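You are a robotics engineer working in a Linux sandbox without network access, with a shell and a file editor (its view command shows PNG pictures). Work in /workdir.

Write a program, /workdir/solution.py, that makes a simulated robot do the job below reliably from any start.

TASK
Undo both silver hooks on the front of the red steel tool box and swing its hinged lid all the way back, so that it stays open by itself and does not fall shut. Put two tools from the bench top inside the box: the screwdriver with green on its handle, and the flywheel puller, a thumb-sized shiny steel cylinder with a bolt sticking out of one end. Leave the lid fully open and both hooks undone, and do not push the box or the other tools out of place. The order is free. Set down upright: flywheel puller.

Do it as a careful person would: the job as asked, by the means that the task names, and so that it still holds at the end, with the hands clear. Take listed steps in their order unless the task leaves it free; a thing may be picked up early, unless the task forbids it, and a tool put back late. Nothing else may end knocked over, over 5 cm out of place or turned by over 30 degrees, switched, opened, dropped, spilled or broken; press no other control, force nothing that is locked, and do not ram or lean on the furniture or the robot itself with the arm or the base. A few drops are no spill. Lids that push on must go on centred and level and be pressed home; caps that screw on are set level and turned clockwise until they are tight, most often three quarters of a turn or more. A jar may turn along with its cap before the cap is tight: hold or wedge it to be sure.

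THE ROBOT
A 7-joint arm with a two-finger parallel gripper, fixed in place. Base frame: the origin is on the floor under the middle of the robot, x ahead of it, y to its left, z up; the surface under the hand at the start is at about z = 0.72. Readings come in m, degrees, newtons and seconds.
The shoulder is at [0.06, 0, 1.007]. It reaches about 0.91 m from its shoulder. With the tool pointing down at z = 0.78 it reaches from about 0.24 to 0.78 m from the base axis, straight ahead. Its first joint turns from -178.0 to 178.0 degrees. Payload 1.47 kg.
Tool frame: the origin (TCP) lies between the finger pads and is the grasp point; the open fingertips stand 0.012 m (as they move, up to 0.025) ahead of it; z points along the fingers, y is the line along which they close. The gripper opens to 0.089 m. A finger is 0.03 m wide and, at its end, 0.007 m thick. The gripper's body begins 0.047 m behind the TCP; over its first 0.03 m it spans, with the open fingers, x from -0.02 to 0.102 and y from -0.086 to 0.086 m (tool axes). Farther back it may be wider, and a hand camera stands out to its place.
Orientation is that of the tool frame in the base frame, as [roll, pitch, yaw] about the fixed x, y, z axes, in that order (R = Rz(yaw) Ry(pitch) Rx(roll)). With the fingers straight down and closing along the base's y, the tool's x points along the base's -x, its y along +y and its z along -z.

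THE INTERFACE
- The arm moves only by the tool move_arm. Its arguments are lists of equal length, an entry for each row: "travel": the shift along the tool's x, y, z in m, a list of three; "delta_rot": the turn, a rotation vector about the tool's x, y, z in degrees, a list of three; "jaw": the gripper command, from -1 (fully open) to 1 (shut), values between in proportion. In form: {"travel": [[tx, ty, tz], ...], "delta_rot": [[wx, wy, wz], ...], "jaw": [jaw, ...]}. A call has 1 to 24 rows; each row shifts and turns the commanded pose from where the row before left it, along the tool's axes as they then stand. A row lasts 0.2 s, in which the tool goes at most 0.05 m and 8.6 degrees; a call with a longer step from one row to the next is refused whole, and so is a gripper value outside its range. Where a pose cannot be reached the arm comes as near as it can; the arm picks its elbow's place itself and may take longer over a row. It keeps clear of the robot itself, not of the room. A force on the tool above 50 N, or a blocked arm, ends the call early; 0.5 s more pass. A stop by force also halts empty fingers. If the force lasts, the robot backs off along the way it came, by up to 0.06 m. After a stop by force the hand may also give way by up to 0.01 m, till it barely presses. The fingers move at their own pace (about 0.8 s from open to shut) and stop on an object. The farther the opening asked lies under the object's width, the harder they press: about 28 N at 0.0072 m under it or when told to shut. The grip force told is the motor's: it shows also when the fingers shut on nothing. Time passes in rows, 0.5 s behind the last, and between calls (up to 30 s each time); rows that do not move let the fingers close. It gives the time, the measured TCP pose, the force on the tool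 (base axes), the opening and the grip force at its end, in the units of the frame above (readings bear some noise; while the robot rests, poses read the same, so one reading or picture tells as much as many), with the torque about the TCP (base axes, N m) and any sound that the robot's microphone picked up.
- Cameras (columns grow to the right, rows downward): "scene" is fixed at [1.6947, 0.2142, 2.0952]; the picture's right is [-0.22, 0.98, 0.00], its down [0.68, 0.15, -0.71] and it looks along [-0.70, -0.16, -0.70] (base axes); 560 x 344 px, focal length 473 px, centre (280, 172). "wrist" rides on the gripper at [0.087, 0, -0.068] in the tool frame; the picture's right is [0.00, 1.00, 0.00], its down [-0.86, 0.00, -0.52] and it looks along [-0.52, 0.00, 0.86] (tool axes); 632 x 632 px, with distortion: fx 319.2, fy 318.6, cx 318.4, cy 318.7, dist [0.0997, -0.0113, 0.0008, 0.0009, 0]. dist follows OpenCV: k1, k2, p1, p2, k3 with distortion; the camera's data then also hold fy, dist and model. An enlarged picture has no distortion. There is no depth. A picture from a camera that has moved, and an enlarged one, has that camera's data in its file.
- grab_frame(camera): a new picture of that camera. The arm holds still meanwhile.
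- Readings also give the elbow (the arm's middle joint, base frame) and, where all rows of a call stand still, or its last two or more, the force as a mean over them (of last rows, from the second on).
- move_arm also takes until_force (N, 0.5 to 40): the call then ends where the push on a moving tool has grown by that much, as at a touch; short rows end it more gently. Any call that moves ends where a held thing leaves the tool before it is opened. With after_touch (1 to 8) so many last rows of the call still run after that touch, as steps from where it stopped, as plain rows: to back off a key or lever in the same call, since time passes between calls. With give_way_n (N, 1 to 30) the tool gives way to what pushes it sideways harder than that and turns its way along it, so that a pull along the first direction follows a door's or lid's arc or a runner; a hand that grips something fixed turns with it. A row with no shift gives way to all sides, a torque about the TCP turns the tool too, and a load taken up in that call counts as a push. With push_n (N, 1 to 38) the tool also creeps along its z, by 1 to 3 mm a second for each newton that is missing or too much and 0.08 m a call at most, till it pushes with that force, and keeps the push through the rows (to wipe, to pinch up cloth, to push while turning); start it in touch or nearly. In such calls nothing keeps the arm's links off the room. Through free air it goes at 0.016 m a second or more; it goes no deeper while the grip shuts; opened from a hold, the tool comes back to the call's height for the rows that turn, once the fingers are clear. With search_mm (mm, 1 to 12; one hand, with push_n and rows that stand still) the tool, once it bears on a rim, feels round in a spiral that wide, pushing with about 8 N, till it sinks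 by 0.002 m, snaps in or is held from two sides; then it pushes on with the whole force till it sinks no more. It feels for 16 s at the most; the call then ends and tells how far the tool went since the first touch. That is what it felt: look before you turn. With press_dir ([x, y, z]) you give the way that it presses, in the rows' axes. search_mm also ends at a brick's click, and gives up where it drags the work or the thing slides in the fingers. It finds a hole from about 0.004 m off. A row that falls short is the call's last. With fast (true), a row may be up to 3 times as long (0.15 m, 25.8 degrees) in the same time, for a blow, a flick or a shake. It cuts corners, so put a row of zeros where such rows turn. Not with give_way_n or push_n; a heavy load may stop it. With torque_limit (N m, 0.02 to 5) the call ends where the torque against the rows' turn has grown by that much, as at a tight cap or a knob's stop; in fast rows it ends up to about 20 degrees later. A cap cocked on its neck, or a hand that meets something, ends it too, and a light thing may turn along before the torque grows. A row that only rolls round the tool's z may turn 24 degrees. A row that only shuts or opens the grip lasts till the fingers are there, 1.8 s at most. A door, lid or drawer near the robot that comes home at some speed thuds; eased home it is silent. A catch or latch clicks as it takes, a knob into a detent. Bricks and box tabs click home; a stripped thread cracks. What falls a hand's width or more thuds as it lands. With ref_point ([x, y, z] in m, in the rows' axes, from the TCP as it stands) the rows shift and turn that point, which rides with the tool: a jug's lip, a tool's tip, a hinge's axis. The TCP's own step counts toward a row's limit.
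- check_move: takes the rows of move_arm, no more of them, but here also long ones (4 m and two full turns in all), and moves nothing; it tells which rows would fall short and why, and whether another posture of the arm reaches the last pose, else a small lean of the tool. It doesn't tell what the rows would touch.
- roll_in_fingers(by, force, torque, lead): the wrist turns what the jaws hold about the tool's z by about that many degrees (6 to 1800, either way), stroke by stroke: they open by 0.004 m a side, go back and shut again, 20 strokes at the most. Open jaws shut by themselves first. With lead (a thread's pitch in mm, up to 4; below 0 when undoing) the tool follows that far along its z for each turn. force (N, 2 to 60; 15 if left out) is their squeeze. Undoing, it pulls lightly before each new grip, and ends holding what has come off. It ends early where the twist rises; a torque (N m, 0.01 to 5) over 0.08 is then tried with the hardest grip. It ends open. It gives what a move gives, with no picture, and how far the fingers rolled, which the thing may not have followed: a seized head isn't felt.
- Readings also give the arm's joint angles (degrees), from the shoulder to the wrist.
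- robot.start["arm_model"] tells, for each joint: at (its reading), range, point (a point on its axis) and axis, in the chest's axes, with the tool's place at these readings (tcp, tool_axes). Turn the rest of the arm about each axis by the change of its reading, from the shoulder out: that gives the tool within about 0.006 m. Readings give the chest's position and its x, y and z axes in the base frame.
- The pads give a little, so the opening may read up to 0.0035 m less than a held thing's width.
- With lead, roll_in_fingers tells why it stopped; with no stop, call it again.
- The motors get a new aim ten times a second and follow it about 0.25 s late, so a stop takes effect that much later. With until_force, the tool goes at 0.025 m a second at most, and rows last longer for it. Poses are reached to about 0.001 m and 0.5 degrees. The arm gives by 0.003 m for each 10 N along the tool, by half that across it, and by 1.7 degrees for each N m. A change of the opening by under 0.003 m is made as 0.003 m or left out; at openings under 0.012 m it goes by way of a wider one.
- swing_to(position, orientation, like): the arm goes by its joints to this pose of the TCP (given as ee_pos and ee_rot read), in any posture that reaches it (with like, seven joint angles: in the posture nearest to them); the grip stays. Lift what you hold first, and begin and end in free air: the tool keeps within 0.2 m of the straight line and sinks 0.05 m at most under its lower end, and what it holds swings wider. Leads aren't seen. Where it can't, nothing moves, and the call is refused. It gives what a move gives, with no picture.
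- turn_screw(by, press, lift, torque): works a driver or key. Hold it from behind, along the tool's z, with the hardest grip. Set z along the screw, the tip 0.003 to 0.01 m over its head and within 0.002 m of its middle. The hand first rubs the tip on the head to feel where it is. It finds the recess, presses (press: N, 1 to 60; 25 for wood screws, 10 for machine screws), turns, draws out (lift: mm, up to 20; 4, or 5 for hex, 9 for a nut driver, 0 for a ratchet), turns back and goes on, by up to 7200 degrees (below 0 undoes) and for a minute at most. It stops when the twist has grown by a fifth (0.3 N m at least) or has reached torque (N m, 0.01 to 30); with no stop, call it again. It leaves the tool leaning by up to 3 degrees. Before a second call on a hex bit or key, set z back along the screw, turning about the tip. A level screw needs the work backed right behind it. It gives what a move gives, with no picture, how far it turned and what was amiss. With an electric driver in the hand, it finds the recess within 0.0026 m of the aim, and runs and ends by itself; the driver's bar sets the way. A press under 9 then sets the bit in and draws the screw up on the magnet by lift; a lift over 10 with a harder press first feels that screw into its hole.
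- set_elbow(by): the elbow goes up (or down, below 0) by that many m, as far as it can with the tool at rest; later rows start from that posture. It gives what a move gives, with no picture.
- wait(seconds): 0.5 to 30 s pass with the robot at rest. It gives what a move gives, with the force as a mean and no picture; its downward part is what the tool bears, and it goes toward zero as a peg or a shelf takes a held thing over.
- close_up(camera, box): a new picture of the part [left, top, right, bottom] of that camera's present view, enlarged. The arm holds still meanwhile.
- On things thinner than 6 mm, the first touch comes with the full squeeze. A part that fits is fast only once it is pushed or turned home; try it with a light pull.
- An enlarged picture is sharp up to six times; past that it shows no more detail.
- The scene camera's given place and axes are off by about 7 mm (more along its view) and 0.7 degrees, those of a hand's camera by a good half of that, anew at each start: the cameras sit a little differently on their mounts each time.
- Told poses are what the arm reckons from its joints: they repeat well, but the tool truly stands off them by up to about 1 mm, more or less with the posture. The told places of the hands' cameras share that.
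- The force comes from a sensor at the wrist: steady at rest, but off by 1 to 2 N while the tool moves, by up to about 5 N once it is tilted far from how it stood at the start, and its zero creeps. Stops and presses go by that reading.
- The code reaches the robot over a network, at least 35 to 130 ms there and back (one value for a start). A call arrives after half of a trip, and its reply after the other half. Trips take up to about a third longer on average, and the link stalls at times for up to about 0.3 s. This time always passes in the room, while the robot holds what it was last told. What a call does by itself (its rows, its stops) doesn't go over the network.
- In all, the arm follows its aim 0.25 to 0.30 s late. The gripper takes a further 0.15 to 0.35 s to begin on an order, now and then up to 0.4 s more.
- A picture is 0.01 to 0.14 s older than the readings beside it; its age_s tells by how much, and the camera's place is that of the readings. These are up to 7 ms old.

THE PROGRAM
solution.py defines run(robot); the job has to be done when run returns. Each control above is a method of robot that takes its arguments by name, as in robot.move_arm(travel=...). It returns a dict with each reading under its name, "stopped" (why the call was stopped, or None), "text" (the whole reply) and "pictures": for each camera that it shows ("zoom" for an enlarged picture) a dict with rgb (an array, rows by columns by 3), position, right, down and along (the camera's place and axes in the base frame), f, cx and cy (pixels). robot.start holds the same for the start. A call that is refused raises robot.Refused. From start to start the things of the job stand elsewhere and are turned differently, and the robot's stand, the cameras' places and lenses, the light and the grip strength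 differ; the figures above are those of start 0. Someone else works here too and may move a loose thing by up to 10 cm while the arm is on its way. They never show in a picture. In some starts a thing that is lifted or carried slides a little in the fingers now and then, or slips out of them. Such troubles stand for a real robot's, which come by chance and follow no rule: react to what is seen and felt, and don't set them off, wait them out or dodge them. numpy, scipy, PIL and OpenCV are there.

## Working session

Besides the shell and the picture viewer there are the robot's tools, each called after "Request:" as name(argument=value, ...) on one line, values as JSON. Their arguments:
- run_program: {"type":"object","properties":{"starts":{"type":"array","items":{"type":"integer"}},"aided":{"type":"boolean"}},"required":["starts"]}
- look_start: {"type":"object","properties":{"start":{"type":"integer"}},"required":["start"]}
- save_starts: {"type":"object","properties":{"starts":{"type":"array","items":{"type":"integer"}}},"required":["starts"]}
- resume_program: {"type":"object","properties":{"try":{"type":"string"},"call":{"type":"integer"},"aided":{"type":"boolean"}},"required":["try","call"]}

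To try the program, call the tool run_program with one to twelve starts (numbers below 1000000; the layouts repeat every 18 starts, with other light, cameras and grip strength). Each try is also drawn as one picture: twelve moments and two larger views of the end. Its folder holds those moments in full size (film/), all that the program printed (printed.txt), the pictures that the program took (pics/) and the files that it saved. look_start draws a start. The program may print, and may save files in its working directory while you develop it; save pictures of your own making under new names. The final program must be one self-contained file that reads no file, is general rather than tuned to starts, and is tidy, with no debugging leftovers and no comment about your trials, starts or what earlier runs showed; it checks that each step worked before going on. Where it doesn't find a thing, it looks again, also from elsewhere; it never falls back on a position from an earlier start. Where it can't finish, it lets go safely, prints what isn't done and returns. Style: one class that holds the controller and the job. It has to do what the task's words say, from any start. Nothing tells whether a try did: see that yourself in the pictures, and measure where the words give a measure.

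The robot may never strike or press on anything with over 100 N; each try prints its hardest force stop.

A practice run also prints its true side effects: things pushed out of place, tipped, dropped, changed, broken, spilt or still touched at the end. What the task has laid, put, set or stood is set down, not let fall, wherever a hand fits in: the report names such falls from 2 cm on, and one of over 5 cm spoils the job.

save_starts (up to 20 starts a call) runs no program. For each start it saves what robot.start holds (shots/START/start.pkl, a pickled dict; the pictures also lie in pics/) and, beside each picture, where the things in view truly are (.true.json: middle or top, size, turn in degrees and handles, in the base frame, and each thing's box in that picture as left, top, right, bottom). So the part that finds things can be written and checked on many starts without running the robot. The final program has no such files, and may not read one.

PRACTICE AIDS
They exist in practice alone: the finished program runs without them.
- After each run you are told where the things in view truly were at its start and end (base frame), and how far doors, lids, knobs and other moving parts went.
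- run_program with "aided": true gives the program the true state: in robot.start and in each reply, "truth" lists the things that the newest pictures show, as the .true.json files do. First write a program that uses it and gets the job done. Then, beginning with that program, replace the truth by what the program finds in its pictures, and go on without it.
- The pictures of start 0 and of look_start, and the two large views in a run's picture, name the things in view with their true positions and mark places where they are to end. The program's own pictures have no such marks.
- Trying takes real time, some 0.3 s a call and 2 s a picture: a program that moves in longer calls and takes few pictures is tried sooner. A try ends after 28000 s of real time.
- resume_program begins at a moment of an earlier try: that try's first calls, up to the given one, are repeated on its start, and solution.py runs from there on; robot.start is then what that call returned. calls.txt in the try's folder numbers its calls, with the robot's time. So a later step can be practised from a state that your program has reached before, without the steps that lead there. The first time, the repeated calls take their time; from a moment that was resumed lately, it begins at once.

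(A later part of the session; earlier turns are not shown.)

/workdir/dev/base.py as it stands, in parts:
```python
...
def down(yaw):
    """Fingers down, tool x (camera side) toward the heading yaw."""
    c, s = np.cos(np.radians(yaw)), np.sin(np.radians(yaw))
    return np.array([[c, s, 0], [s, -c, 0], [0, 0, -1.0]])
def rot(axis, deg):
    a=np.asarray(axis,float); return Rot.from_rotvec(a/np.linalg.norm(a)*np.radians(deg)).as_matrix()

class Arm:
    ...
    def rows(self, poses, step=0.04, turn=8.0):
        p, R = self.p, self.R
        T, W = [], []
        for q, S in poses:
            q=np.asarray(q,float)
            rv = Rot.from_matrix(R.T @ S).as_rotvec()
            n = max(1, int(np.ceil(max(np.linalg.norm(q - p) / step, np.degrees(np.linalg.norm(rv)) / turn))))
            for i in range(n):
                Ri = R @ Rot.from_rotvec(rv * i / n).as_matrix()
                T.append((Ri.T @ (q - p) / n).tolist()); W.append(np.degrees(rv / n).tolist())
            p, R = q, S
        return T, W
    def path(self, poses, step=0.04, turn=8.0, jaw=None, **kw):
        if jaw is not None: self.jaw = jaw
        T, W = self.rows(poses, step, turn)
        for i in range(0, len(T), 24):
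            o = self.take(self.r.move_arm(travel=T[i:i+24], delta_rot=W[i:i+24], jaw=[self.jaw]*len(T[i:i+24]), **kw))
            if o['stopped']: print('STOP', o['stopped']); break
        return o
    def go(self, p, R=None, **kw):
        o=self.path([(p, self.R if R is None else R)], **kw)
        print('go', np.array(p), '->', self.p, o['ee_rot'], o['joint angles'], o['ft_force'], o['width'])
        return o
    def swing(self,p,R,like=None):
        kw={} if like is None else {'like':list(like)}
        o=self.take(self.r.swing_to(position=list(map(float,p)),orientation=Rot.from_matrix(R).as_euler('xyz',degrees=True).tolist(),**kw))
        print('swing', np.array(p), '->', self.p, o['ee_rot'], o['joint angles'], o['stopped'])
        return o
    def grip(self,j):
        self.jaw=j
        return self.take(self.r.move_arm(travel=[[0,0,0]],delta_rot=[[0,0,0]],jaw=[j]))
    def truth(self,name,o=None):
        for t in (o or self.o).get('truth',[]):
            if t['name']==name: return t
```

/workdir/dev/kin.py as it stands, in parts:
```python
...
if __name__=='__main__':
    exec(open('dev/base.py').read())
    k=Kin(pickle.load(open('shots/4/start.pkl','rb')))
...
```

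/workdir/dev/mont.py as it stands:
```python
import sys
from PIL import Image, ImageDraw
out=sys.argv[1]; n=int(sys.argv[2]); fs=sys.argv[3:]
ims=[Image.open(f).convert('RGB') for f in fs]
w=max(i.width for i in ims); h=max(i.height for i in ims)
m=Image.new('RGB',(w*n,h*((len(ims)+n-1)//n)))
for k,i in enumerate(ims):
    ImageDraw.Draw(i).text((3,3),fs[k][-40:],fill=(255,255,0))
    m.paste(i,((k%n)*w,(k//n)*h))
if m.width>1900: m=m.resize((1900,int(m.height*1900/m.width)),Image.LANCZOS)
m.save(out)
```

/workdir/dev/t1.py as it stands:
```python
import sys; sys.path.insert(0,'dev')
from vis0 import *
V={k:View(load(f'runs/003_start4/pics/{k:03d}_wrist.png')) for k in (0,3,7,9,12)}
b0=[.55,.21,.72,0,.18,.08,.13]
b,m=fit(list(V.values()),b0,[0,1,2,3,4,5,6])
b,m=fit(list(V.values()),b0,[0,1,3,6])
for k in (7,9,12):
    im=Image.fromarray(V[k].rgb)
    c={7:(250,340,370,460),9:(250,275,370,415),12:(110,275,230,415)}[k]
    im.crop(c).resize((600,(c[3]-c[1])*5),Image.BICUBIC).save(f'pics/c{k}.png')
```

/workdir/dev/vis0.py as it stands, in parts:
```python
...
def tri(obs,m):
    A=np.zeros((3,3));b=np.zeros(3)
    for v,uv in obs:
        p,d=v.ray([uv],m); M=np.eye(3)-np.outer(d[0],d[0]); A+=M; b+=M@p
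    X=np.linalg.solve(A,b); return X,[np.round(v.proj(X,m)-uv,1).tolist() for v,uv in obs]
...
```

View /workdir/pics/a.png

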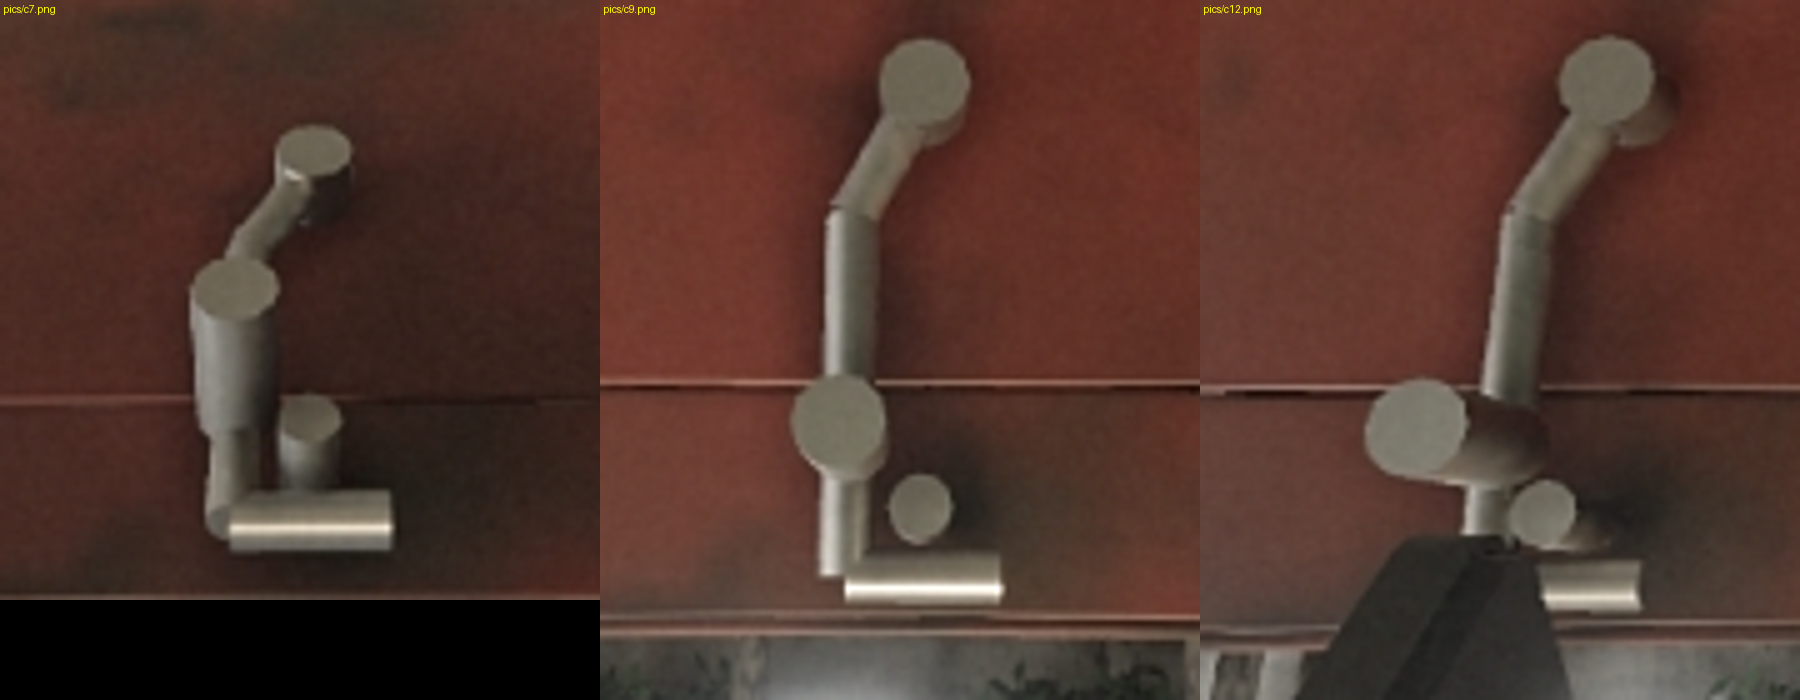

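```bash
cd /workdir; cat >> dev/t1.py <<'E'
o={7:(250,340,0),9:(250,275,600),12:(110,275,1200)}
def P(k,x,y): return V[k],np.array([o[k][0]+(x-o[k][2])/5-.5,o[k][1]+y/5-.5])
for n,obs in dict(pivot=[P(7,313,150),P(9,924,82),P(12,1606,80)],knob=[P(7,236,288),P(9,839,420),P(12,1416,428)],pin=[P(7,311,417),P(9,920,508),P(12,1543,513)],barend=[P(7,393,520),P(9,1002,578),P(12,1641,586)]).items():
    X,r=tri(obs,m); print(n,X,X-b[:3],r)
E
python3 dev/t1.py
```

```text
n 436 med 0.2 mount mm [ 0.4295  0.6168 -4.5156] deg [0.1119 0.308  0.1995] box [ 0.5476  0.2104  0.7221 -0.0024  0.1791  0.0794  0.1384]
n 435 med 0.22 mount mm [-0.4647 -1.9174 -5.3743] deg [-0.0193  0.4916  0.1211] box [ 0.5482  0.2108  0.72   -0.0001  0.18    0.08    0.1388]
pivot [0.4372 0.3019 0.7944] [-0.111   0.0911  0.0744] [[1.1, 0.2], [-1.0, -0.4], [-0.3, 0.2]]
knob [0.4286 0.3177 0.8373] [-0.1196  0.1068  0.1173] [[1.2, 0.1], [-1.1, -0.2], [-0.3, 0.1]]
pin [0.4371 0.3058 0.8454] [-0.111   0.095   0.1254] [[1.1, 0.1], [-0.9, -0.6], [-0.3, 0.5]]
barend [0.4462 0.2986 0.853 ] [-0.102   0.0877  0.133 ] [[0.8, -0.4], [-1.4, -0.0], [0.6, 0.3]]
```

```bash
cd /workdir; python3 - <<'E'
s=open('dev/base.py').read()
s=s.replace("        p, R = self.p, self.R\n        T, W","        p, R = self.cp, self.cR\n        T, W")
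s=s.replace("""            if o['stopped']: print('STOP', o['stopped']); break
        return o""","""            if o['stopped']: print('STOP', o['stopped']); break
        self.cp, self.cR = np.array(poses[-1][0],float), poses[-1][1]
        if o['stopped'] or np.linalg.norm(self.cp-self.p)>0.004: self.cp,self.cR=self.p,self.R
        return o""")
s=s.replace("        print('swing'","        self.cp,self.cR=np.array(p,float),R\n        print('swing'")
s=s.replace("self.R if R is None","self.cR if R is None")
open('dev/base.py','w').write(s)
E
cat > dev/e3.py <<'E'
def run(robot):
    a=Arm(robot)
    B=np.array(a.truth('tool box lid')['pivot'])-[0,-0.083,0.109]
    print(B)
    a.swing(B+[0,0.13,0.3],down(90),[30,20,0,90,0,70,-60])
    for s,tilt,name in ((-1,0,'right tool box hook'),(1,20,'left tool box hook')):
        R=rot([0,1,0],-tilt)@rot([1,0,0],-15)@down(90)
        def tcp(th):
            k=B+[s*0.11,0.098,0.074]+rot([0,s,0],th)@[s*0.009,0,0.043]
            return k-R@[-0.015,0,0.015]
        a.go(tcp(0)-R[:,2]*0.08,R,jaw=0.45)
        a.go(tcp(0),R,step=0.02,until_force=5)
        robot.grab_frame(camera='wrist')
        o=a.grip(0.86); print(o['text'])
        for th in range(6,97,6):
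            o=a.path([(tcp(th),R)])
            print(th,a.p-tcp(th),o['ft_force'],o['wrist_torque'],o['width'],o['grasp_force'],(a.truth(name) or {}).get('now'),o.get('sound'))
        robot.grab_frame(camera='wrist')
        a.grip(0.5)
        a.go(a.cp-R[:,2]*0.12)
    a.go(B+[0,0.13,0.28],down(90),jaw=-1)
    robot.grab_frame(camera='wrist')
    H=B+[0,-0.083,0.109]
    def pose(th):
        R=rot([1,0,0],0.7*th)@down(0)
        return H+rot([1,0,0],th)@[0,0.103,0.062]-R[:,2]*0.008,R
    p,R=pose(0)
    a.go(p+[0,0,0.08],R,jaw=0.1)
    a.go(p,R,step=0.02,until_force=5)
    o=a.grip(1); print(o['text'])
    for th in list(range(5,96,5))+[97,99,100,101,102]:
        o=a.path([pose(th)])
        print(th,a.p-pose(th)[0],o['ft_force'],o['wrist_torque'],o['width'],o['grasp_force'],(a.truth('tool box lid') or {}).get('now'),o.get('sound'),o['joint angles'])
    robot.grab_frame(camera='wrist')
    a.grip(0.3)
    a.go(a.cp-a.cR[:,2]*0.06)
    a.go(a.cp+[0,0,0.2],down(0))
    a.go(B+[0,0.05,0.38],down(90),jaw=-1)
    robot.grab_frame(camera='wrist')
    a.go(B+[0,0.0,0.3],down(90),jaw=-1)
    o=robot.grab_frame(camera='wrist')
    robot.grab_frame(camera='scene')
    for t in o['truth']: print(t)
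E
cat dev/base.py dev/e3.py > solution.py
```

```text
(no output)
```

Request:
run_program(starts=[4], aided=true)

```text
start 4: the program ran to its end; ended at 90 s after 85 calls; force stops 0; side effects: none; picture: runs/005_start4/film.png
truly, at the start (base frame, m): left tool box hook middle [0.667, 0.3, 0.833], turned to 0.0 degrees (shut 0.0, open 90.0); right tool box hook middle [0.433, 0.3, 0.833], turned to 0.0 degrees (shut 0.0, open 90.0); tool box lid middle [0.55, 0.212, 0.856], turned to -0.0 degrees (shut 0.0, open 100.0); flywheel puller middle [0.675, -0.155, 0.74], turned 180.0 degrees; flat screwdriver middle [0.507, -0.361, 0.731], turned 175.0 degrees
truly, at the end (base frame, m): left tool box hook middle [0.695, 0.301, 0.788], turned to 89.6 degrees (shut 0.0, open 90.0); right tool box hook middle [0.398, 0.299, 0.788], turned to 90.0 degrees (shut 0.0, open 90.0); tool box lid middle [0.548, 0.085, 0.909], turned to 100.0 degrees (shut 0.0, open 100.0); steel tool box top [0.547, 0.209, 0.722], turned -180.0 degrees; flat screwdriver middle [0.507, -0.361, 0.731], turned 175.0 degrees; steel tool box middle [0.547, 0.209, 0.775], turned -180.0 degrees; pliers middle [0.432, -0.017, 0.728], turned 70.0 degrees; cover bolt middle [0.754, 0.05, 0.724], turned -116.0 degrees; cover bolt middle [0.824, 0.029, 0.724], turned -39.0 degrees; flywheel nut middle [0.785, -0.025, 0.725], turned -160.0 degrees
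truly, parts that move: left tool box hook turns from 0 (shut) to 90 (open) degrees: 0 at the start, 0 to 89.6 on the way, 89.6 at the end; right tool box hook turns from 0 (shut) to 90 (open) degrees: 0 at the start, 0 to 90 on the way, 90 at the end; tool box lid turns from 0 (shut) to 100 (open) degrees: -0 at the start, -0 to 100 on the way, 100 at the end; puller bolt turns from 0 (shut) to 1440 (open) degrees: 0 at the start, 0 to 0 on the way, 0 at the end; puller spindle slides from 0 (shut) to 6 (open) mm: 0 at the start, 0 to 0 on the way, 0 at the end
 83.9, 0.8, 91.8, -2.6] [0.5, -0.1, -0.2] 0.0312
go [0.55 0.26 1.1 ] -> [0.5492 0.26   1.1008] [179.7, -0.1, 90.1] [21.5, 16.6, 8.3, 74.0, -2.5, 89.2, -60.6] [-0.1, 0.0, 0.1] 0.0888
go [0.55 0.21 1.02] -> [0.5497 0.2102 1.021 ] [179.8, -0.1, 90.0] [17.3, 10.6, 6.6, 95.1, -1.2, 74.1, -65.9] [0.1, 0.3, 0.4] 0.0888
{'name': 'left tool box hook', 'centre': [0.695, 0.301, 0.788], 'moves': 'turns', 'axis': [-0.01, 1.0, 0.0], 'pivot': [0.657, 0.296, 0.794], 'now': 89.6, 'shut_open': [0.0, 90.0]}
{'name': 'right tool box hook', 'centre': [0.398, 0.299, 0.788], 'moves': 'turns', 'axis': [0.01, -1.0, 0.0], 'pivot': [0.437, 0.295, 0.794], 'now': 90.0, 'shut_open': [0.0, 90.0]}
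{'name': 'tool box lid', 'centre': [0.548, 0.085, 0.909], 'handles': [[0.548, 0.047, 0.92]], 'moves': 'turns', 'axis': [1.0, 0.01, 0.0], 'pivot': [0.547, 0.126, 0.829], 'now': 100.0, 'shut_open': [0.0, 100.0]}
{'name': 'flywheel puller', 'centre': [0.675, -0.155, 0.74], 'size': [0.031, 0.027, 0.041], 'yaw': 180.0, 'tilt': 0, 'foot_top_z': [0.72, 0.761]}
{'name': 'steel tool box', 'top': [0.547, 0.209, 0.722], 'size': [0.336, 0.136], 'yaw': -180.0}
{'name': 'flat screwdriver', 'centre': [0.507, -0.361, 0.731], 'size': [0.184, 0.024, 0.022], 'yaw': 175.0, 'tilt': 0, 'foot_top_z': [0.72, 0.742], 'handles': [[0.558, -0.366, 0.73]]}
{'name': 'steel tool box', 'centre': [0.547, 0.209, 0.775], 'size': [0.36, 0.16, 0.11], 'yaw': -180.0, 'tilt': 0, 'foot_top_z': [0.72, 0.83]}
{'name': 'pliers', 'centre': [0.432, -0.017, 0.728], 'size': [0.173, 0.04, 0.016], 'yaw': 70.0, 'tilt': 1, 'foot_top_z': [0.718, 0.737], 'handles': [[0.411, -0.052, 0.727]]}
{'name': 'cover bolt', 'centre': [0.754, 0.05, 0.724], 'size': [0.012, 0.01, 0.032], 'yaw': -116.0, 'tilt': 85, 'foot_top_z': [0.715, 0.733]}
{'name': 'small ring spanner', 'centre': [0.467, -0.049, 0.724], 'size': [0.167, 0.018, 0.008], 'yaw': 67.0, 'tilt': 0, 'foot_top_z': [0.72, 0.728]}
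{'name': 'long ring spanner', 'centre': [0.482, -0.077, 0.724], 'size': [0.224, 0.026, 0.008], 'yaw': 66.0, 'tilt': 0, 'foot_top_z': [0.72, 0.728]}
{'name': 'bent holding rod', 'centre': [0.706, -0.039, 0.723], 'size': [0.154, 0.046, 0.01], 'yaw': 118.0, 'tilt': 0, 'foot_top_z': [0.719, 0.728]}
{'name': 'cover bolt', 'centre': [0.824, 0.029, 0.724], 'size': [0.012, 0.01, 0.032], 'yaw': -39.0, 'tilt': 85, 'foot_top_z': [0.715, 0.733]}
{'name': 'flywheel nut', 'centre': [0.785, -0.025, 0.725], 'size': [0.018, 0.015, 0.01], 'yaw': -160.0, 'tilt': 0, 'foot_top_z': [0.72, 0.729]}
```

```bash
cd /workdir/runs/005_start4; grep -v "^{" printed.txt | grep -v "^chest\|^elbow\|^joints allow"; cd pics; ls *.png;  python3 /workdir/dev/mont.py /workdir/pics/b.png 3 $(ls *wrist.png | tail -n +2) $(ls *scene.png | tail -1)
```

```text
[0.55 0.21 0.72]
swing [0.55 0.34 1.02] -> [0.5504 0.3393 1.0195] [-179.8, 0.0, 89.9] [33.7, 24.8, 1.3, 75.4, -0.5, 80.1, -55.0] None
go [0.431  0.3471 0.9249] -> [0.4309 0.3468 0.9253] [179.7, 15.2, 89.8] [44.4, 17.9, 3.7, 99.9, -11.9, 73.9, -37.3] [-0.4, -0.1, -0.3] 0.0248
go [0.431  0.3264 0.8476] -> [0.4307 0.3264 0.8477] [179.9, 15.0, 89.9] [42.7, 20.6, 3.3, 109.4, -13.2, 61.5, -36.6] [-0.1, 0.3, -0.2] 0.0248
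time: 9.1
ee_pos: [0.4308, 0.3263, 0.8475]
ee_rot: [179.9, 15.0, 89.9]
ft_force: [0.1, 0.6, 0.1]
mean force: [-0.21, 0.28, 0.07]
wrist_torque: [-0.09, -0.01, 0.03]
width: 0.0096
grasp_force: 18.8
joint angles: [42.7, 20.6, 3.3, 109.5, -13.2, 61.4, -36.6]
6 [ 0.0031 -0.0002  0.001 ] [4.2, -0.2, 0.0] [-0.07, -0.14, 0.08] 0.0096 19.6 2.6 None
12 [ 0.0027 -0.0001  0.0016] [4.5, 0.9, 0.6] [-0.07, -0.1, 0.07] 0.0096 18.6 9.1 None
18 [ 0.0025 -0.0002  0.0016] [4.1, 0.4, 1.0] [-0.02, -0.15, 0.07] 0.0096 18.6 15.6 None
24 [ 0.0024 -0.0002  0.0015] [4.1, 0.7, 1.3] [-0.05, -0.08, 0.05] 0.0096 18.4 21.2 None
30 [ 0.0027 -0.0002  0.002 ] [4.6, 0.6, 1.2] [-0.05, -0.08, 0.04] 0.0096 19.2 26.5 None
36 [ 0.0029 -0.0004  0.0019] [4.0, 0.5, 1.3] [-0.05, -0.13, 0.07] 0.0096 18.4 32.2 None
42 [ 0.0035 -0.0002  0.0026] [4.1, 0.6, 2.4] [-0.02, -0.07, 0.05] 0.0096 18.8 37.0 None
48 [ 0.0004 -0.0003 -0.0005] [6.3, 0.6, 0.7] [-0.05, -0.1, 0.09] 0.0096 19.1 48.4 None
54 [ 0.0005 -0.0002 -0.0002] [5.5, -0.9, 2.1] [-0.09, -0.1, 0.08] 0.0096 18.4 53.6 None
60 [ 0.0007 -0.0003 -0.0002] [6.4, -0.6, 2.4] [-0.07, -0.12, 0.1] 0.0096 18.6 58.7 None
66 [ 0.0011 -0.0003  0.001 ] [7.6, 1.1, 2.0] [-0.08, -0.1, 0.1] 0.0096 18.5 63.1 None
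72 [ 0.0007 -0.0002  0.0002] [5.4, -1.0, 2.4] [-0.06, -0.07, 0.08] 0.0096 18.7 69.3 None
78 [ 0.0003 -0.0003  0.0005] [5.6, -0.6, 3.9] [-0.08, -0.12, 0.09] 0.0096 18.1 74.7 None
84 [ 0.0002 -0.0002  0.0003] [4.6, -0.8, 3.9] [-0.11, -0.07, 0.08] 0.0096 18.5 80.2 None
90 [-0.0003 -0.0002  0.001 ] [4.3, -1.1, 4.6] [-0.13, -0.09, 0.07] 0.0096 18.1 84.7 None
96 [-0.001  -0.0001  0.0006] [3.0, -1.2, 5.1] [-0.06, -0.06, 0.06] 0.0096 19.0 90.0 None
go [0.3982 0.3574 0.9071] -> [0.395  0.3582 0.9046] [-179.4, 15.1, 90.1] [44.9, 16.7, 6.8, 104.9, -11.5, 71.2, -33.5] [0.2, 0.3, -0.3] 0.0216
go [0.6389 0.3471 0.9196] -> [0.6393 0.3471 0.9205] [159.2, 14.3, 84.7] [39.2, 38.9, -1.3, 73.5, -26.4, 63.9, -38.1] [0.2, -0.1, 0.2] 0.0248
go [0.6654 0.3264 0.847 ] -> [0.6656 0.3258 0.8481] [159.1, 14.3, 84.7] [36.4, 45.1, -2.2, 75.2, -27.7, 55.2, -37.3] [-0.1, 0.2, 0.3] 0.0248
time: 32.9
ee_pos: [0.6652, 0.3259, 0.8479]
ee_rot: [159.1, 14.0, 84.7]
ft_force: [-0.3, 0.0, 0.4]
mean force: [-0.03, 0.33, 0.2]
wrist_torque: [0.0, -0.01, -0.01]
width: 0.0096
grasp_force: 18.0
joint angles: [36.3, 44.9, -2.1, 75.6, -27.6, 54.8, -37.3]
6 [-0.0013 -0.0004  0.0008] [-4.7, -1.9, 1.2] [-0.06, 0.11, -0.09] 0.0096 19.1 4.2 None
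12 [-0.0019 -0.0002  0.0011] [-4.7, -1.5, 2.2] [-0.08, 0.06, -0.08] 0.0096 18.0 8.9 None
18 [-0.0013 -0.0003  0.0006] [-4.9, -1.2, 1.6] [-0.1, 0.09, -0.08] 0.0096 18.3 15.6 None
24 [-0.0013 -0.0005  0.0006] [-5.1, -1.1, 1.6] [-0.09, 0.1, -0.08] 0.0096 18.3 21.2 None
30 [-0.0012 -0.0003  0.0007] [-5.4, -1.3, 1.9] [-0.07, 0.07, -0.08] 0.0096 18.6 26.6 None
36 [-0.0014 -0.0003  0.0007] [-4.5, -1.1, 1.9] [-0.1, 0.08, -0.09] 0.0096 18.8 31.9 None
42 [-0.0011 -0.0003  0.0013] [-5.4, -1.6, 1.7] [-0.1, 0.08, -0.1] 0.0096 18.4 37.1 None
48 [-0.001  -0.0003  0.0012] [-4.7, -1.5, 2.7] [-0.09, 0.13, -0.09] 0.0096 18.4 42.6 None
54 [-0.0009 -0.0004  0.0022] [-5.4, -2.1, 2.7] [-0.05, 0.03, -0.06] 0.0096 18.6 47.2 None
60 [-0.0006 -0.0001  0.0026] [-4.9, -2.1, 3.2] [-0.08, 0.02, -0.05] 0.0096 18.4 52.4 None
66 [-0.0003 -0.0003  0.0035] [-3.2, -2.1, 3.7] [-0.04, 0.0, -0.03] 0.0096 18.7 56.9 None
72 [ 0.0006 -0.0002  0.0033] [-3.1, -2.3, 4.0] [-0.06, 0.01, -0.04] 0.0096 18.6 62.6 None
78 [ 0.0012 -0.0004  0.004 ] [-2.0, -2.1, 4.5] [-0.08, 0.03, -0.02] 0.0096 17.9 67.4 None
84 [ 0.0023 -0.0004  0.0025] [3.4, -0.7, 4.2] [-0.1, -0.02, 0.04] 0.0096 18.6 74.9 None
90 [ 0.0033 -0.0002  0.0029] [4.8, 0.6, 4.2] [-0.13, -0.05, 0.07] 0.0096 18.2 79.7 None
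96 [ 0.0008  0.0001 -0.0007] [8.6, 1.2, 2.6] [-0.11, 0.05, 0.11] 0.0096 18.1 89.5 None
go [0.6586 0.3574 0.8994] -> [0.6554 0.3578 0.893 ] [160.4, 14.0, 85.3] [38.1, 45.4, -0.4, 66.8, -25.7, 64.3, -39.3] [0.0, 0.1, -0.6] 0.0216
go [0.55 0.34 1.  ] -> [0.5491 0.3398 1.0005] [179.5, 0.1, 89.9] [27.4, 24.3, 9.9, 79.8, -4.5, 76.0, -52.4] [-0.6, 0.2, 0.4] 0.0888
go [0.55  0.23  0.979] -> [0.5494 0.2296 0.9797] [179.9, 0.0, -0.2] [27.7, 13.2, -2.8, 98.5, 0.6, 68.4, 24.9] [0.1, 0.1, 0.0] 0.04
go [0.55  0.23  0.899] -> [0.5499 0.2296 0.8988] [179.8, 0.0, 0.0] [27.4, 17.3, -2.4, 106.4, 0.7, 56.4, 24.7] [-0.1, 0.3, 0.3] 0.04
time: 59.1
ee_pos: [0.5499, 0.2292, 0.899]
ee_rot: [179.8, 0.0, 0.2]
ft_force: [-0.1, -1.1, 0.4]
mean force: [-0.09, -0.27, 0.28]
wrist_torque: [-0.06, 0.03, 0.1]
width: 0.0096
grasp_force: 28.0
joint angles: [27.4, 17.3, -2.4, 106.4, 0.6, 56.4, 24.5]
5 [-0.0004  0.0005 -0.0019] [2.2, 1.5, -5.1] [0.01, 0.03, 0.24] 0.0096 28.3 4.0 None [25.2, 15.2, -2.0, 108.5, 4.7, 54.7, 20.5]
10 [-0.0003  0.0009 -0.0015] [0.5, 1.7, -5.1] [0.04, -0.01, 0.21] 0.0096 27.8 9.1 None [23.4, 13.2, -1.8, 110.2, 8.2, 53.9, 16.8]
15 [-0.0003  0.0007 -0.001 ] [-1.0, 2.3, -4.7] [0.09, -0.17, 0.19] 0.0096 28.2 14.2 None [21.3, 11.5, -1.7, 111.6, 12.6, 53.5, 12.3]
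20 [-0.0002  0.0013 -0.0011] [-1.5, 3.4, -3.3] [0.04, -0.01, 0.02] 0.0096 28.1 19.0 None [19.3, 10.2, -1.7, 112.6, 16.9, 53.7, 7.7]
25 [-0.0002  0.0008 -0.0003] [0.2, 2.9, -2.6] [-0.01, 0.0, 0.02] 0.0096 27.6 24.3 None [17.5, 9.0, -2.0, 113.4, 20.7, 54.4, 3.6]
30 [-0.0001  0.0012  0.0001] [0.6, 3.3, -2.3] [0.08, -0.05, 0.17] 0.0096 27.2 29.3 None [15.3, 8.0, -2.4, 114.3, 25.7, 55.2, -1.5]
35 [-0.0002  0.0011  0.0003] [-0.5, 2.8, -0.3] [-0.07, 0.02, -0.02] 0.0096 27.7 34.3 None [13.6, 7.4, -3.0, 114.8, 29.4, 56.6, -5.7]
40 [-0.0001  0.0012  0.0003] [0.6, 3.0, 0.4] [0.05, 0.23, 0.07] 0.0096 28.0 39.2 None [11.7, 7.0, -3.6, 115.2, 33.4, 58.2, -10.2]
45 [0.     0.0007 0.0008] [0.9, 2.6, 1.0] [0.06, 0.22, 0.19] 0.0096 27.7 44.5 None [9.7, 6.9, -4.5, 115.5, 37.4, 60.3, -14.7]
50 [0.     0.0007 0.0011] [-1.1, 2.5, 1.7] [0.07, 0.04, -0.01] 0.0096 27.9 49.5 None [7.8, 7.1, -5.3, 115.6, 41.0, 62.5, -18.9]
55 [0.0002 0.0003 0.0013] [-1.0, 1.0, 2.8] [-0.01, 0.07, 0.02] 0.0096 27.9 54.6 None [5.9, 7.6, -6.2, 115.5, 44.1, 65.0, -22.7]
60 [0.0002 0.0007 0.0015] [0.2, 1.5, 3.3] [-0.01, 0.12, 0.02] 0.0096 28.2 59.5 None [3.9, 8.5, -7.1, 115.5, 47.4, 67.7, -26.6]
65 [ 0.0004 -0.0005  0.0013] [-0.5, 1.3, 3.9] [0.07, 0.0, -0.05] 0.0096 27.8 65.0 None [1.8, 9.8, -7.9, 115.1, 50.4, 70.9, -30.5]
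70 [ 0.0003 -0.0016  0.0013] [0.9, -0.6, 3.8] [-0.06, 0.0, 0.12] 0.0096 27.8 70.6 None [-0.2, 11.1, -8.7, 114.8, 52.8, 73.7, -33.8]
75 [ 0.0006 -0.0015  0.0011] [2.4, -0.2, 2.2] [0.11, -0.04, -0.03] 0.0096 28.3 75.5 None [-2.3, 12.9, -9.3, 114.3, 55.4, 76.8, -37.1]
80 [ 0.0003 -0.0018  0.0008] [2.7, -0.7, 1.4] [-0.08, 0.01, -0.17] 0.0096 28.0 80.8 None [-4.3, 14.8, -9.9, 113.7, 57.3, 79.7, -39.9]
85 [ 0.0004 -0.0016  0.0008] [3.4, -1.5, 2.7] [0.0, 0.09, 0.12] 0.0096 27.2 85.6 None [-6.5, 17.6, -10.2, 112.4, 59.3, 83.5, -42.9]
90 [ 0.0005 -0.0018  0.0006] [3.2, -2.1, 1.5] [0.0, 0.01, 0.05] 0.0096 27.5 90.7 None [-8.5, 20.1, -10.4, 111.4, 61.0, 86.6, -45.4]
95 [ 0.0005 -0.0016  0.0006] [1.5, -2.2, 2.0] [-0.01, 0.11, -0.02] 0.0096 27.9 95.8 None [-10.6, 22.9, -10.5, 110.3, 62.6, 89.7, -47.8]
97 [ 0.0005 -0.0017  0.0005] [3.3, -1.7, 0.9] [-0.02, 0.17, -0.07] 0.0096 28.0 97.7 None [-9.1, 24.5, -13.2, 109.6, 63.9, 92.0, -49.1]
99 [ 0.0006 -0.0014  0.0007] [3.7, -1.6, 1.0] [0.06, 0.05, -0.04] 0.0096 27.3 99.6 None [-9.9, 25.6, -13.1, 109.2, 64.5, 93.1, -49.9]
100 [ 0.0004 -0.0004  0.0015] [3.0, -0.2, 3.0] [-0.11, 0.06, -0.25] 0.0096 27.7 100.0 None [-10.2, 26.1, -13.0, 108.9, 64.7, 93.7, -50.2]
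101 [0.0004 0.0012 0.0028] [3.6, 1.0, 5.2] [-0.07, 0.14, -0.04] 0.0096 28.0 100.0 None [-10.6, 26.6, -12.8, 108.7, 65.2, 94.5, -50.6]
102 [0.0003 0.0011 0.0036] [-0.3, 1.6, 8.6] [-0.02, 0.17, -0.23] 0.0096 28.2 100.0 None [-11.1, 27.3, -12.7, 108.2, 65.4, 95.2, -50.9]
go [ 0.55   -0.0195  0.9385] -> [ 0.5491 -0.019   0.9388] [-108.6, 0.1, -0.2] [-16.3, 29.8, -14.5, 101.6, 62.0, 102.0, -50.1] [0.2, 0.3, 0.1] 0.0312
go [ 0.55   -0.0195  1.1385] -> [ 0.5493 -0.0193  1.1392] [-179.9, -0.3, -0.2] [7.5, 4.1, -10.4, 83.9, 0.8, 91.8, -2.6] [0.5, -0.1, -0.2] 0.0312
go [0.55 0.26 1.1 ] -> [0.5492 0.26   1.1008] [179.7, -0.1, 90.1] [21.5, 16.6, 8.3, 74.0, -2.5, 89.2, -60.6] [-0.1, 0.0, 0.1] 0.0888
go [0.55 0.21 1.02] -> [0.5497 0.2102 1.021 ] [179.8, -0.1, 90.0] [17.3, 10.6, 6.6, 95.1, -1.2, 74.1, -65.9] [0.1, 0.3, 0.4] 0.0888
000_scene.png
000_wrist.png
005_wrist.png
025_wrist.png
032_wrist.png
052_wrist.png
057_wrist.png
090_wrist.png
097_wrist.png
099_wrist.png
100_scene.png
```

View /workdir/pics/b.png

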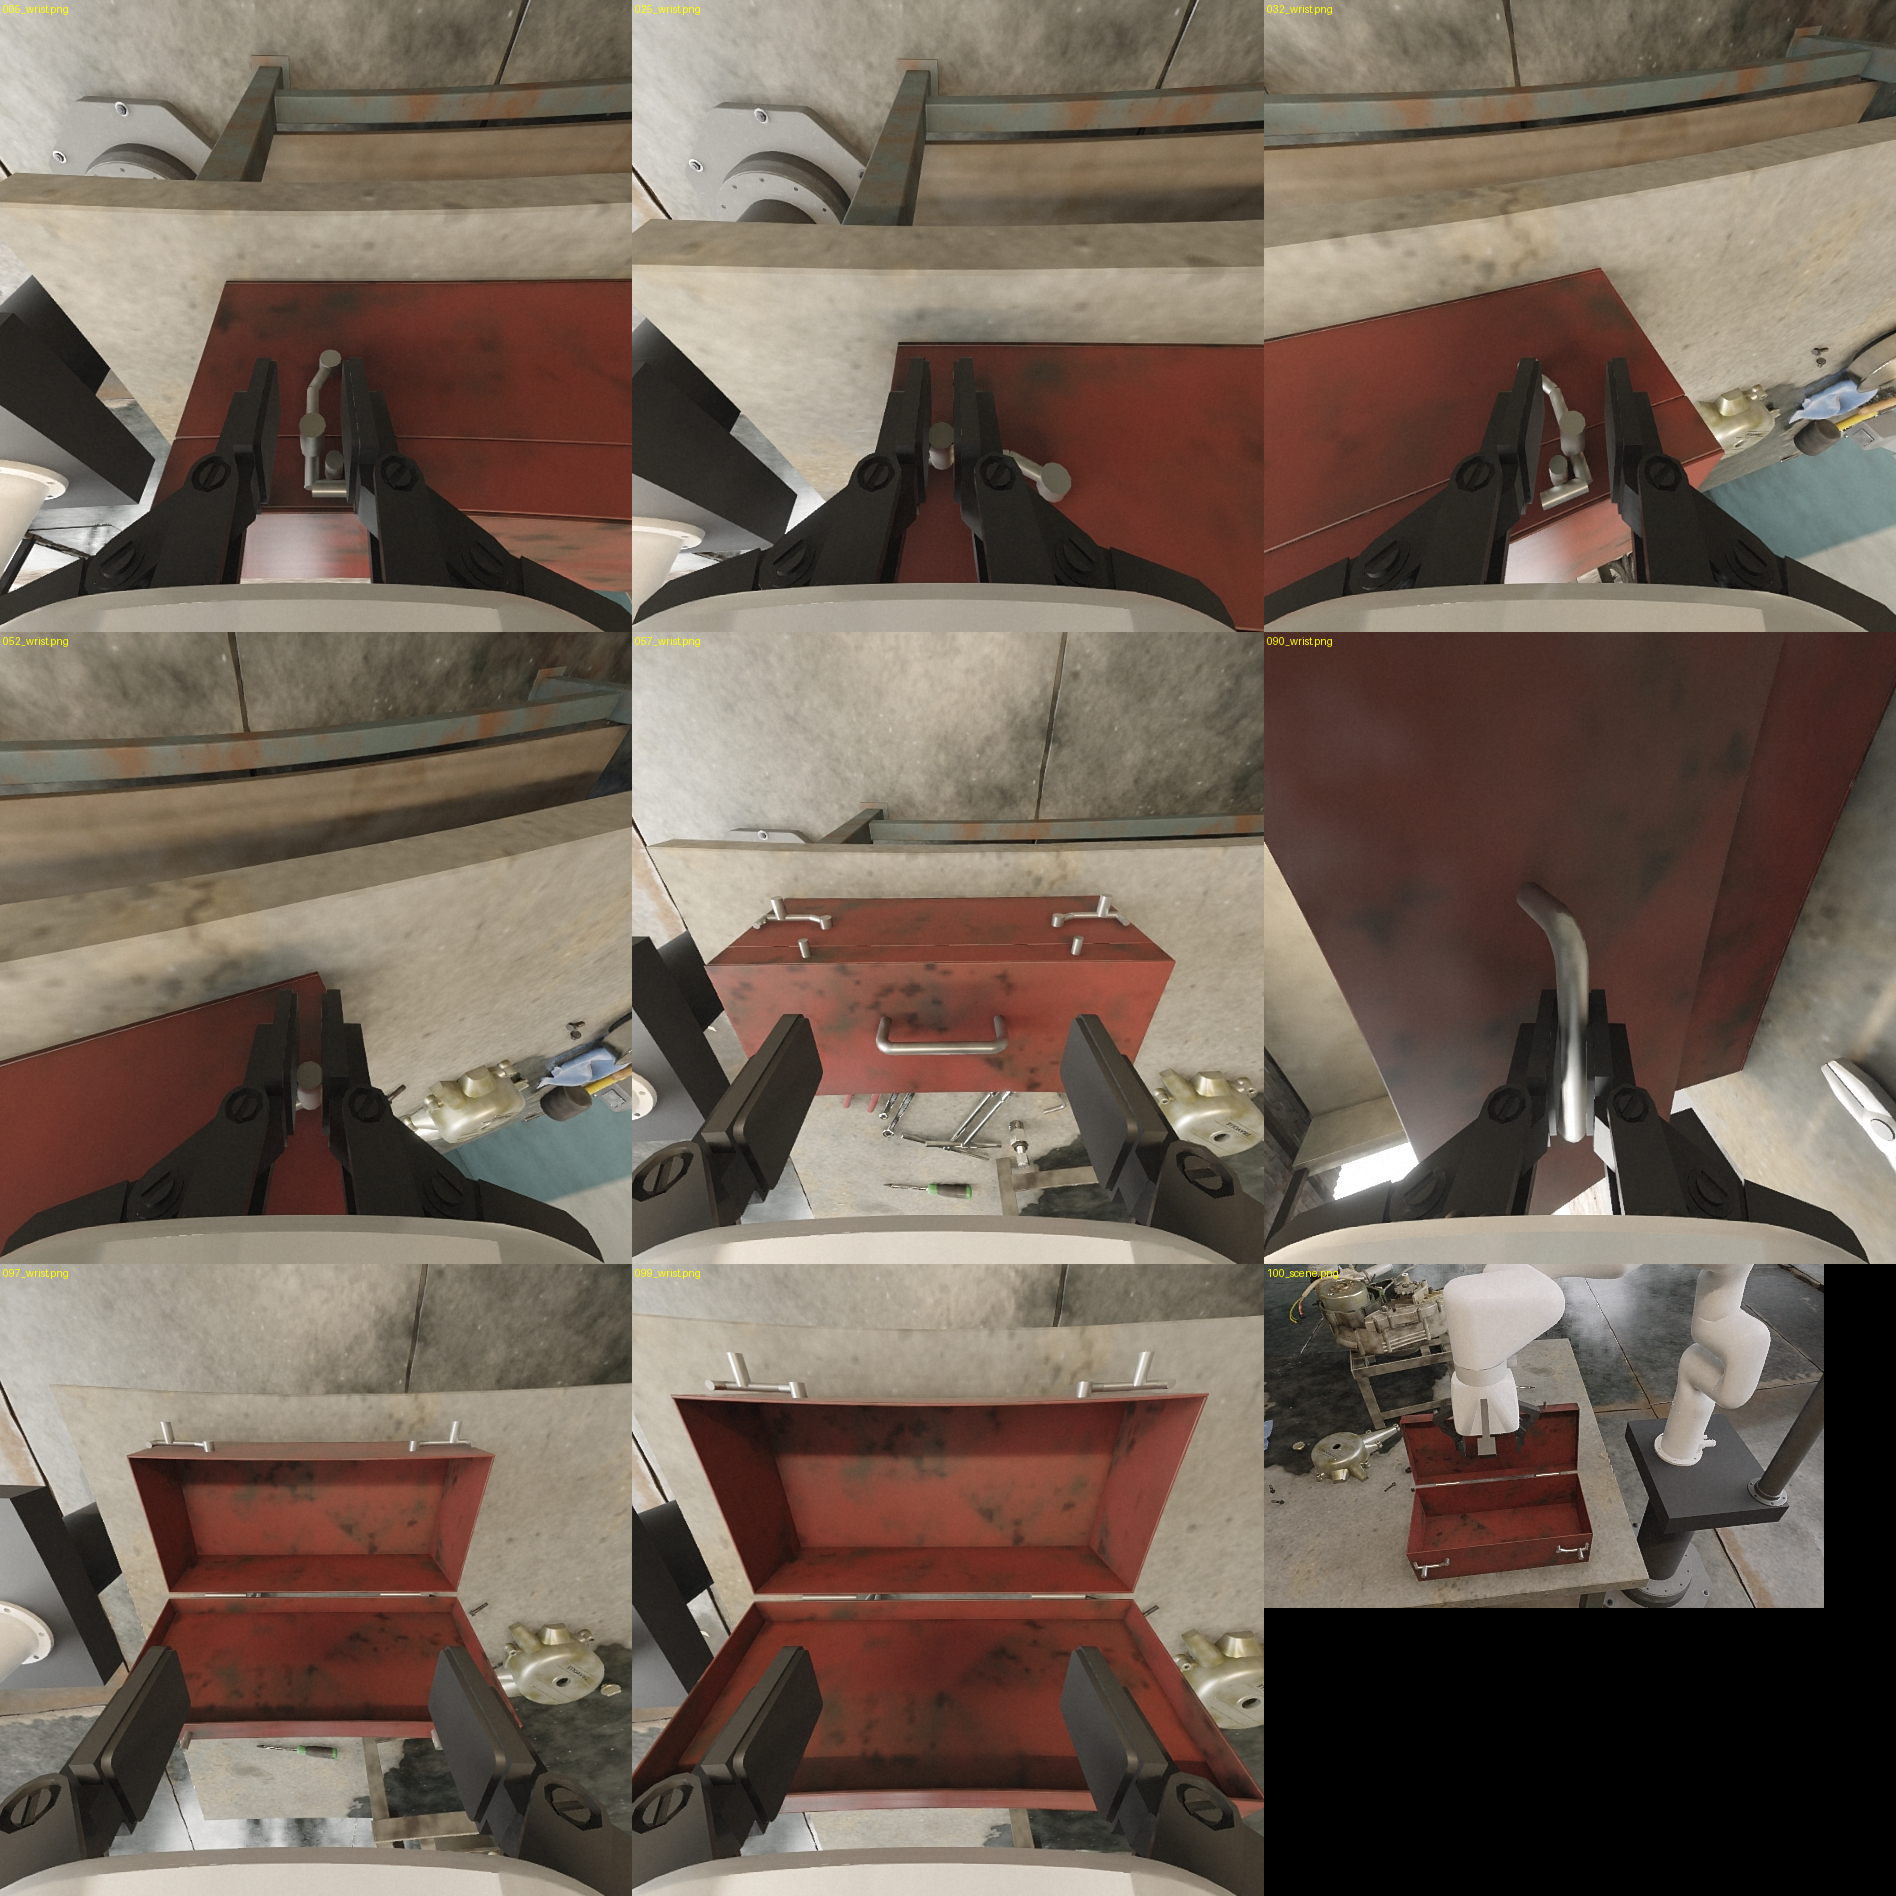

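```bash
cd /workdir; python3 - <<'E'
s=open('dev/base.py').read()
s=s.replace("if o['stopped'] or np.linalg.norm(self.cp-self.p)>0.004:","if o['stopped']:")
s=s.replace("""        print('go', np.array(p), '->', self.p, o['ee_rot'], o['joint angles'], o['ft_force'], o['width'])""",
"""        print('t%.0f go'%o['time'], np.array(p), 'err', ((self.p-p)*1e3).round(1), np.round(o['joint angles']).astype(int).tolist(), o['ft_force'], o['width'], o.get('sound',''))
        self.watch()""")
s+='''    seen={}
    def watch(self):
        for t in self.o.get('truth',[]):
            if t['name'] in ('flywheel puller','flat screwdriver','steel tool box') and 'centre' in t:
                c=np.array(t['centre']); old=self.seen.get(t['name'])
                if old is None or np.linalg.norm(c-old)>0.002: print('   TRUTH',t['name'],c,t['yaw'],t['tilt'],'in tool',self.R.T@(c-self.p))
                self.seen[t['name']]=c
    def look(self,tag):
        self.r.wait(seconds=0.5)
        o=self.r.grab_frame(camera='wrist'); self.o=dict(self.o,truth=o['truth']); self.watch()
        self.n+=1; pickle.dump(dict(pic=o['pictures']['wrist'],truth=o['truth'],p=self.p,R=self.R,width=self.o['width']),open(f'v{self.n:02d}_{tag}.pkl','wb'))
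        return o
'''
open('dev/base.py','w').write(s)
E
cat > dev/e4.py <<'E'
def jaw(w): return 1-2*w/0.089
def run(robot):
    a=Arm(robot)
    B=np.array(a.truth('tool box lid')['pivot'])-[0,-0.083,0.109]
    print(B)
    a.swing([0.5,0.25,1.15],down(90),[30,20,0,90,0,70,-60]); a.look('A')
    a.go(B+[0.10,0,0.30],down(0)); a.look('C')
    a.go(B+[-0.12,0.03,0.30],down(160)); a.look('D')
    a.go(B+[0,0.13,0.28],down(90)); a.look('B')
    for s,tilt,name in ((-1,0,'right tool box hook'),(1,20,'left tool box hook')):
        R=rot([0,1,0],-tilt)@rot([1,0,0],-15)@down(90)
        def tcp(th):
            k=B+[s*0.11,0.098,0.074]+rot([0,s,0],th)@[s*0.009,0,0.043]
            return k-R@[-0.015,0,0.015]
        a.go(tcp(0)-R[:,2]*0.08,R,jaw=0.45)
        a.go(tcp(0),R,step=0.02,until_force=5)
        o=a.grip(0.86)
        for th in ([6,12,18],[24,30,36,42,48],[54,60,66,72,78],[84,90],[94],[98]):
            o=a.path([(tcp(t),R) for t in th])
            print(th[-1],a.p-tcp(th[-1]),o['ft_force'],o['width'],o['grasp_force'],(a.truth(name) or {}).get('now'),o.get('sound'))
        a.grip(0.5)
        a.go(a.cp-R[:,2]*0.12)
    a.go(B+[0,0.13,0.28],down(90),jaw=-1); a.look('B2')
    H=B+[0,-0.083,0.109]
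    def pose(th):
        R=rot([1,0,0],0.7*th)@down(0)
        return H+rot([1,0,0],th)@[0,0.103,0.062]-R[:,2]*0.008,R
    p,R=pose(0)
    a.go(p+[0,0,0.08],R,jaw=0.1)
    a.go(p,R,step=0.02,until_force=5)
    o=a.grip(1)
    for th in ([3,6,10],list(range(15,51,5)),list(range(55,96,5)),[97,99],[101]):
        o=a.path([pose(t) for t in th])
        print(th[-1],a.p-pose(th[-1])[0],o['ft_force'],o['width'],o['grasp_force'],(a.truth('tool box lid') or {}).get('now'),o.get('sound'))
    a.grip(0.3)
    a.go(a.cp-a.cR[:,2]*0.06)
    a.go(a.cp+[0,0,0.2],down(0),jaw=-1)
    a.go(B+[0,0.05,0.38],down(90)); a.look('O')
    # screwdriver
    a.go([0.42,-0.28,1.08],down(90)); a.look('S0')
    t=a.truth('flat screwdriver'); G=np.array(t['handles'][0]); h=t['yaw']%180+90
    if h<90 or h>270: h+=180
    h=(t['yaw']-90)%180+90
    b=np.degrees(np.arctan2(G[1],G[0]-0.06))
    j7=(b-h+180)%360-180
    a.swing(G+[0,0,0.2],down(h),[b,20,0,110,0,60,j7]); a.look('S1')
    for k in range(3):
        t=a.truth('flat screwdriver'); G=np.array(t['handles'][0]); G=G+(np.array(t['centre'])-G)*0.2
        h=h+(t['yaw']-h+90)%180-90
        a.go([G[0],G[1],0.80],down(h),jaw=jaw(0.055)); a.look('S2')
        if np.linalg.norm(np.array(a.truth('flat screwdriver')['centre'])-t['centre'])<0.003: break
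    a.go([G[0],G[1],0.7485],down(h),step=0.02,until_force=5)
    o=a.grip(1); print(o['width'],o['grasp_force']); a.look('S3')
    ahead=np.sign(a.R[:,0]@(np.array(t['centre'])-G))
    a.go([G[0],G[1],0.80]); a.look('S4')
    a.go([G[0],G[1],1.06])
    X=B+[0.02-0.04*ahead,0,0]
    if j7>0: a.go([0.42,-0.15,1.06],down(-90))
    else: a.go([0.42,-0.15,1.06],down(90))
    a.go(X+[0,0,0.34],down(0)); a.look('S5')
    a.go(X+[0,0,0.06]); a.look('S6')
    a.go(X+[0,0,0.025],step=0.004,until_force=4)
    a.grip(jaw(0.036)); a.go(X+[0,0,0.15]); a.look('S7')
    a.go(X+[0,0,0.36],jaw=-1)
    # puller
    a.go([0.58,-0.1,1.08],down(100)); a.look('P0')
    G=np.array(a.truth('flywheel puller')['centre'])
    for h in (150,60):
        a.go([G[0]-0.02,G[1]+0.02,0.92],down(h)); a.look('P1')
    for k in range(3):
        G=np.array(a.truth('flywheel puller')['centre'])
        a.go([G[0],G[1],0.83],down(120),jaw=jaw(0.055)); a.look('P2')
        if np.linalg.norm(np.array(a.truth('flywheel puller')['centre'])-G)<0.003: break
    a.go([G[0],G[1],0.758],step=0.02,until_force=5)
    o=a.grip(1); print(o['width'],o['grasp_force']); a.look('P3')
    a.go([G[0],G[1],0.80]); a.look('P4')
    a.go([G[0]-0.05,G[1],1.08])
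    X=B+[-0.115,0,0]
    a.go(X+[0,0,0.36],down(0)); a.look('P5')
    a.go(X+[0,0,0.06]); a.look('P6')
    a.go(X+[0,0,0.03],step=0.004,until_force=4)
    a.grip(jaw(0.04)); a.go(X+[0,0,0.15]); a.look('P7')
    a.go(X+[0,0,0.36],jaw=-1)
    a.go(B+[0,0.03,0.36],down(90)); a.look('E')
E
cat dev/base.py dev/e4.py > solution.py
```

```text
(no output)
```

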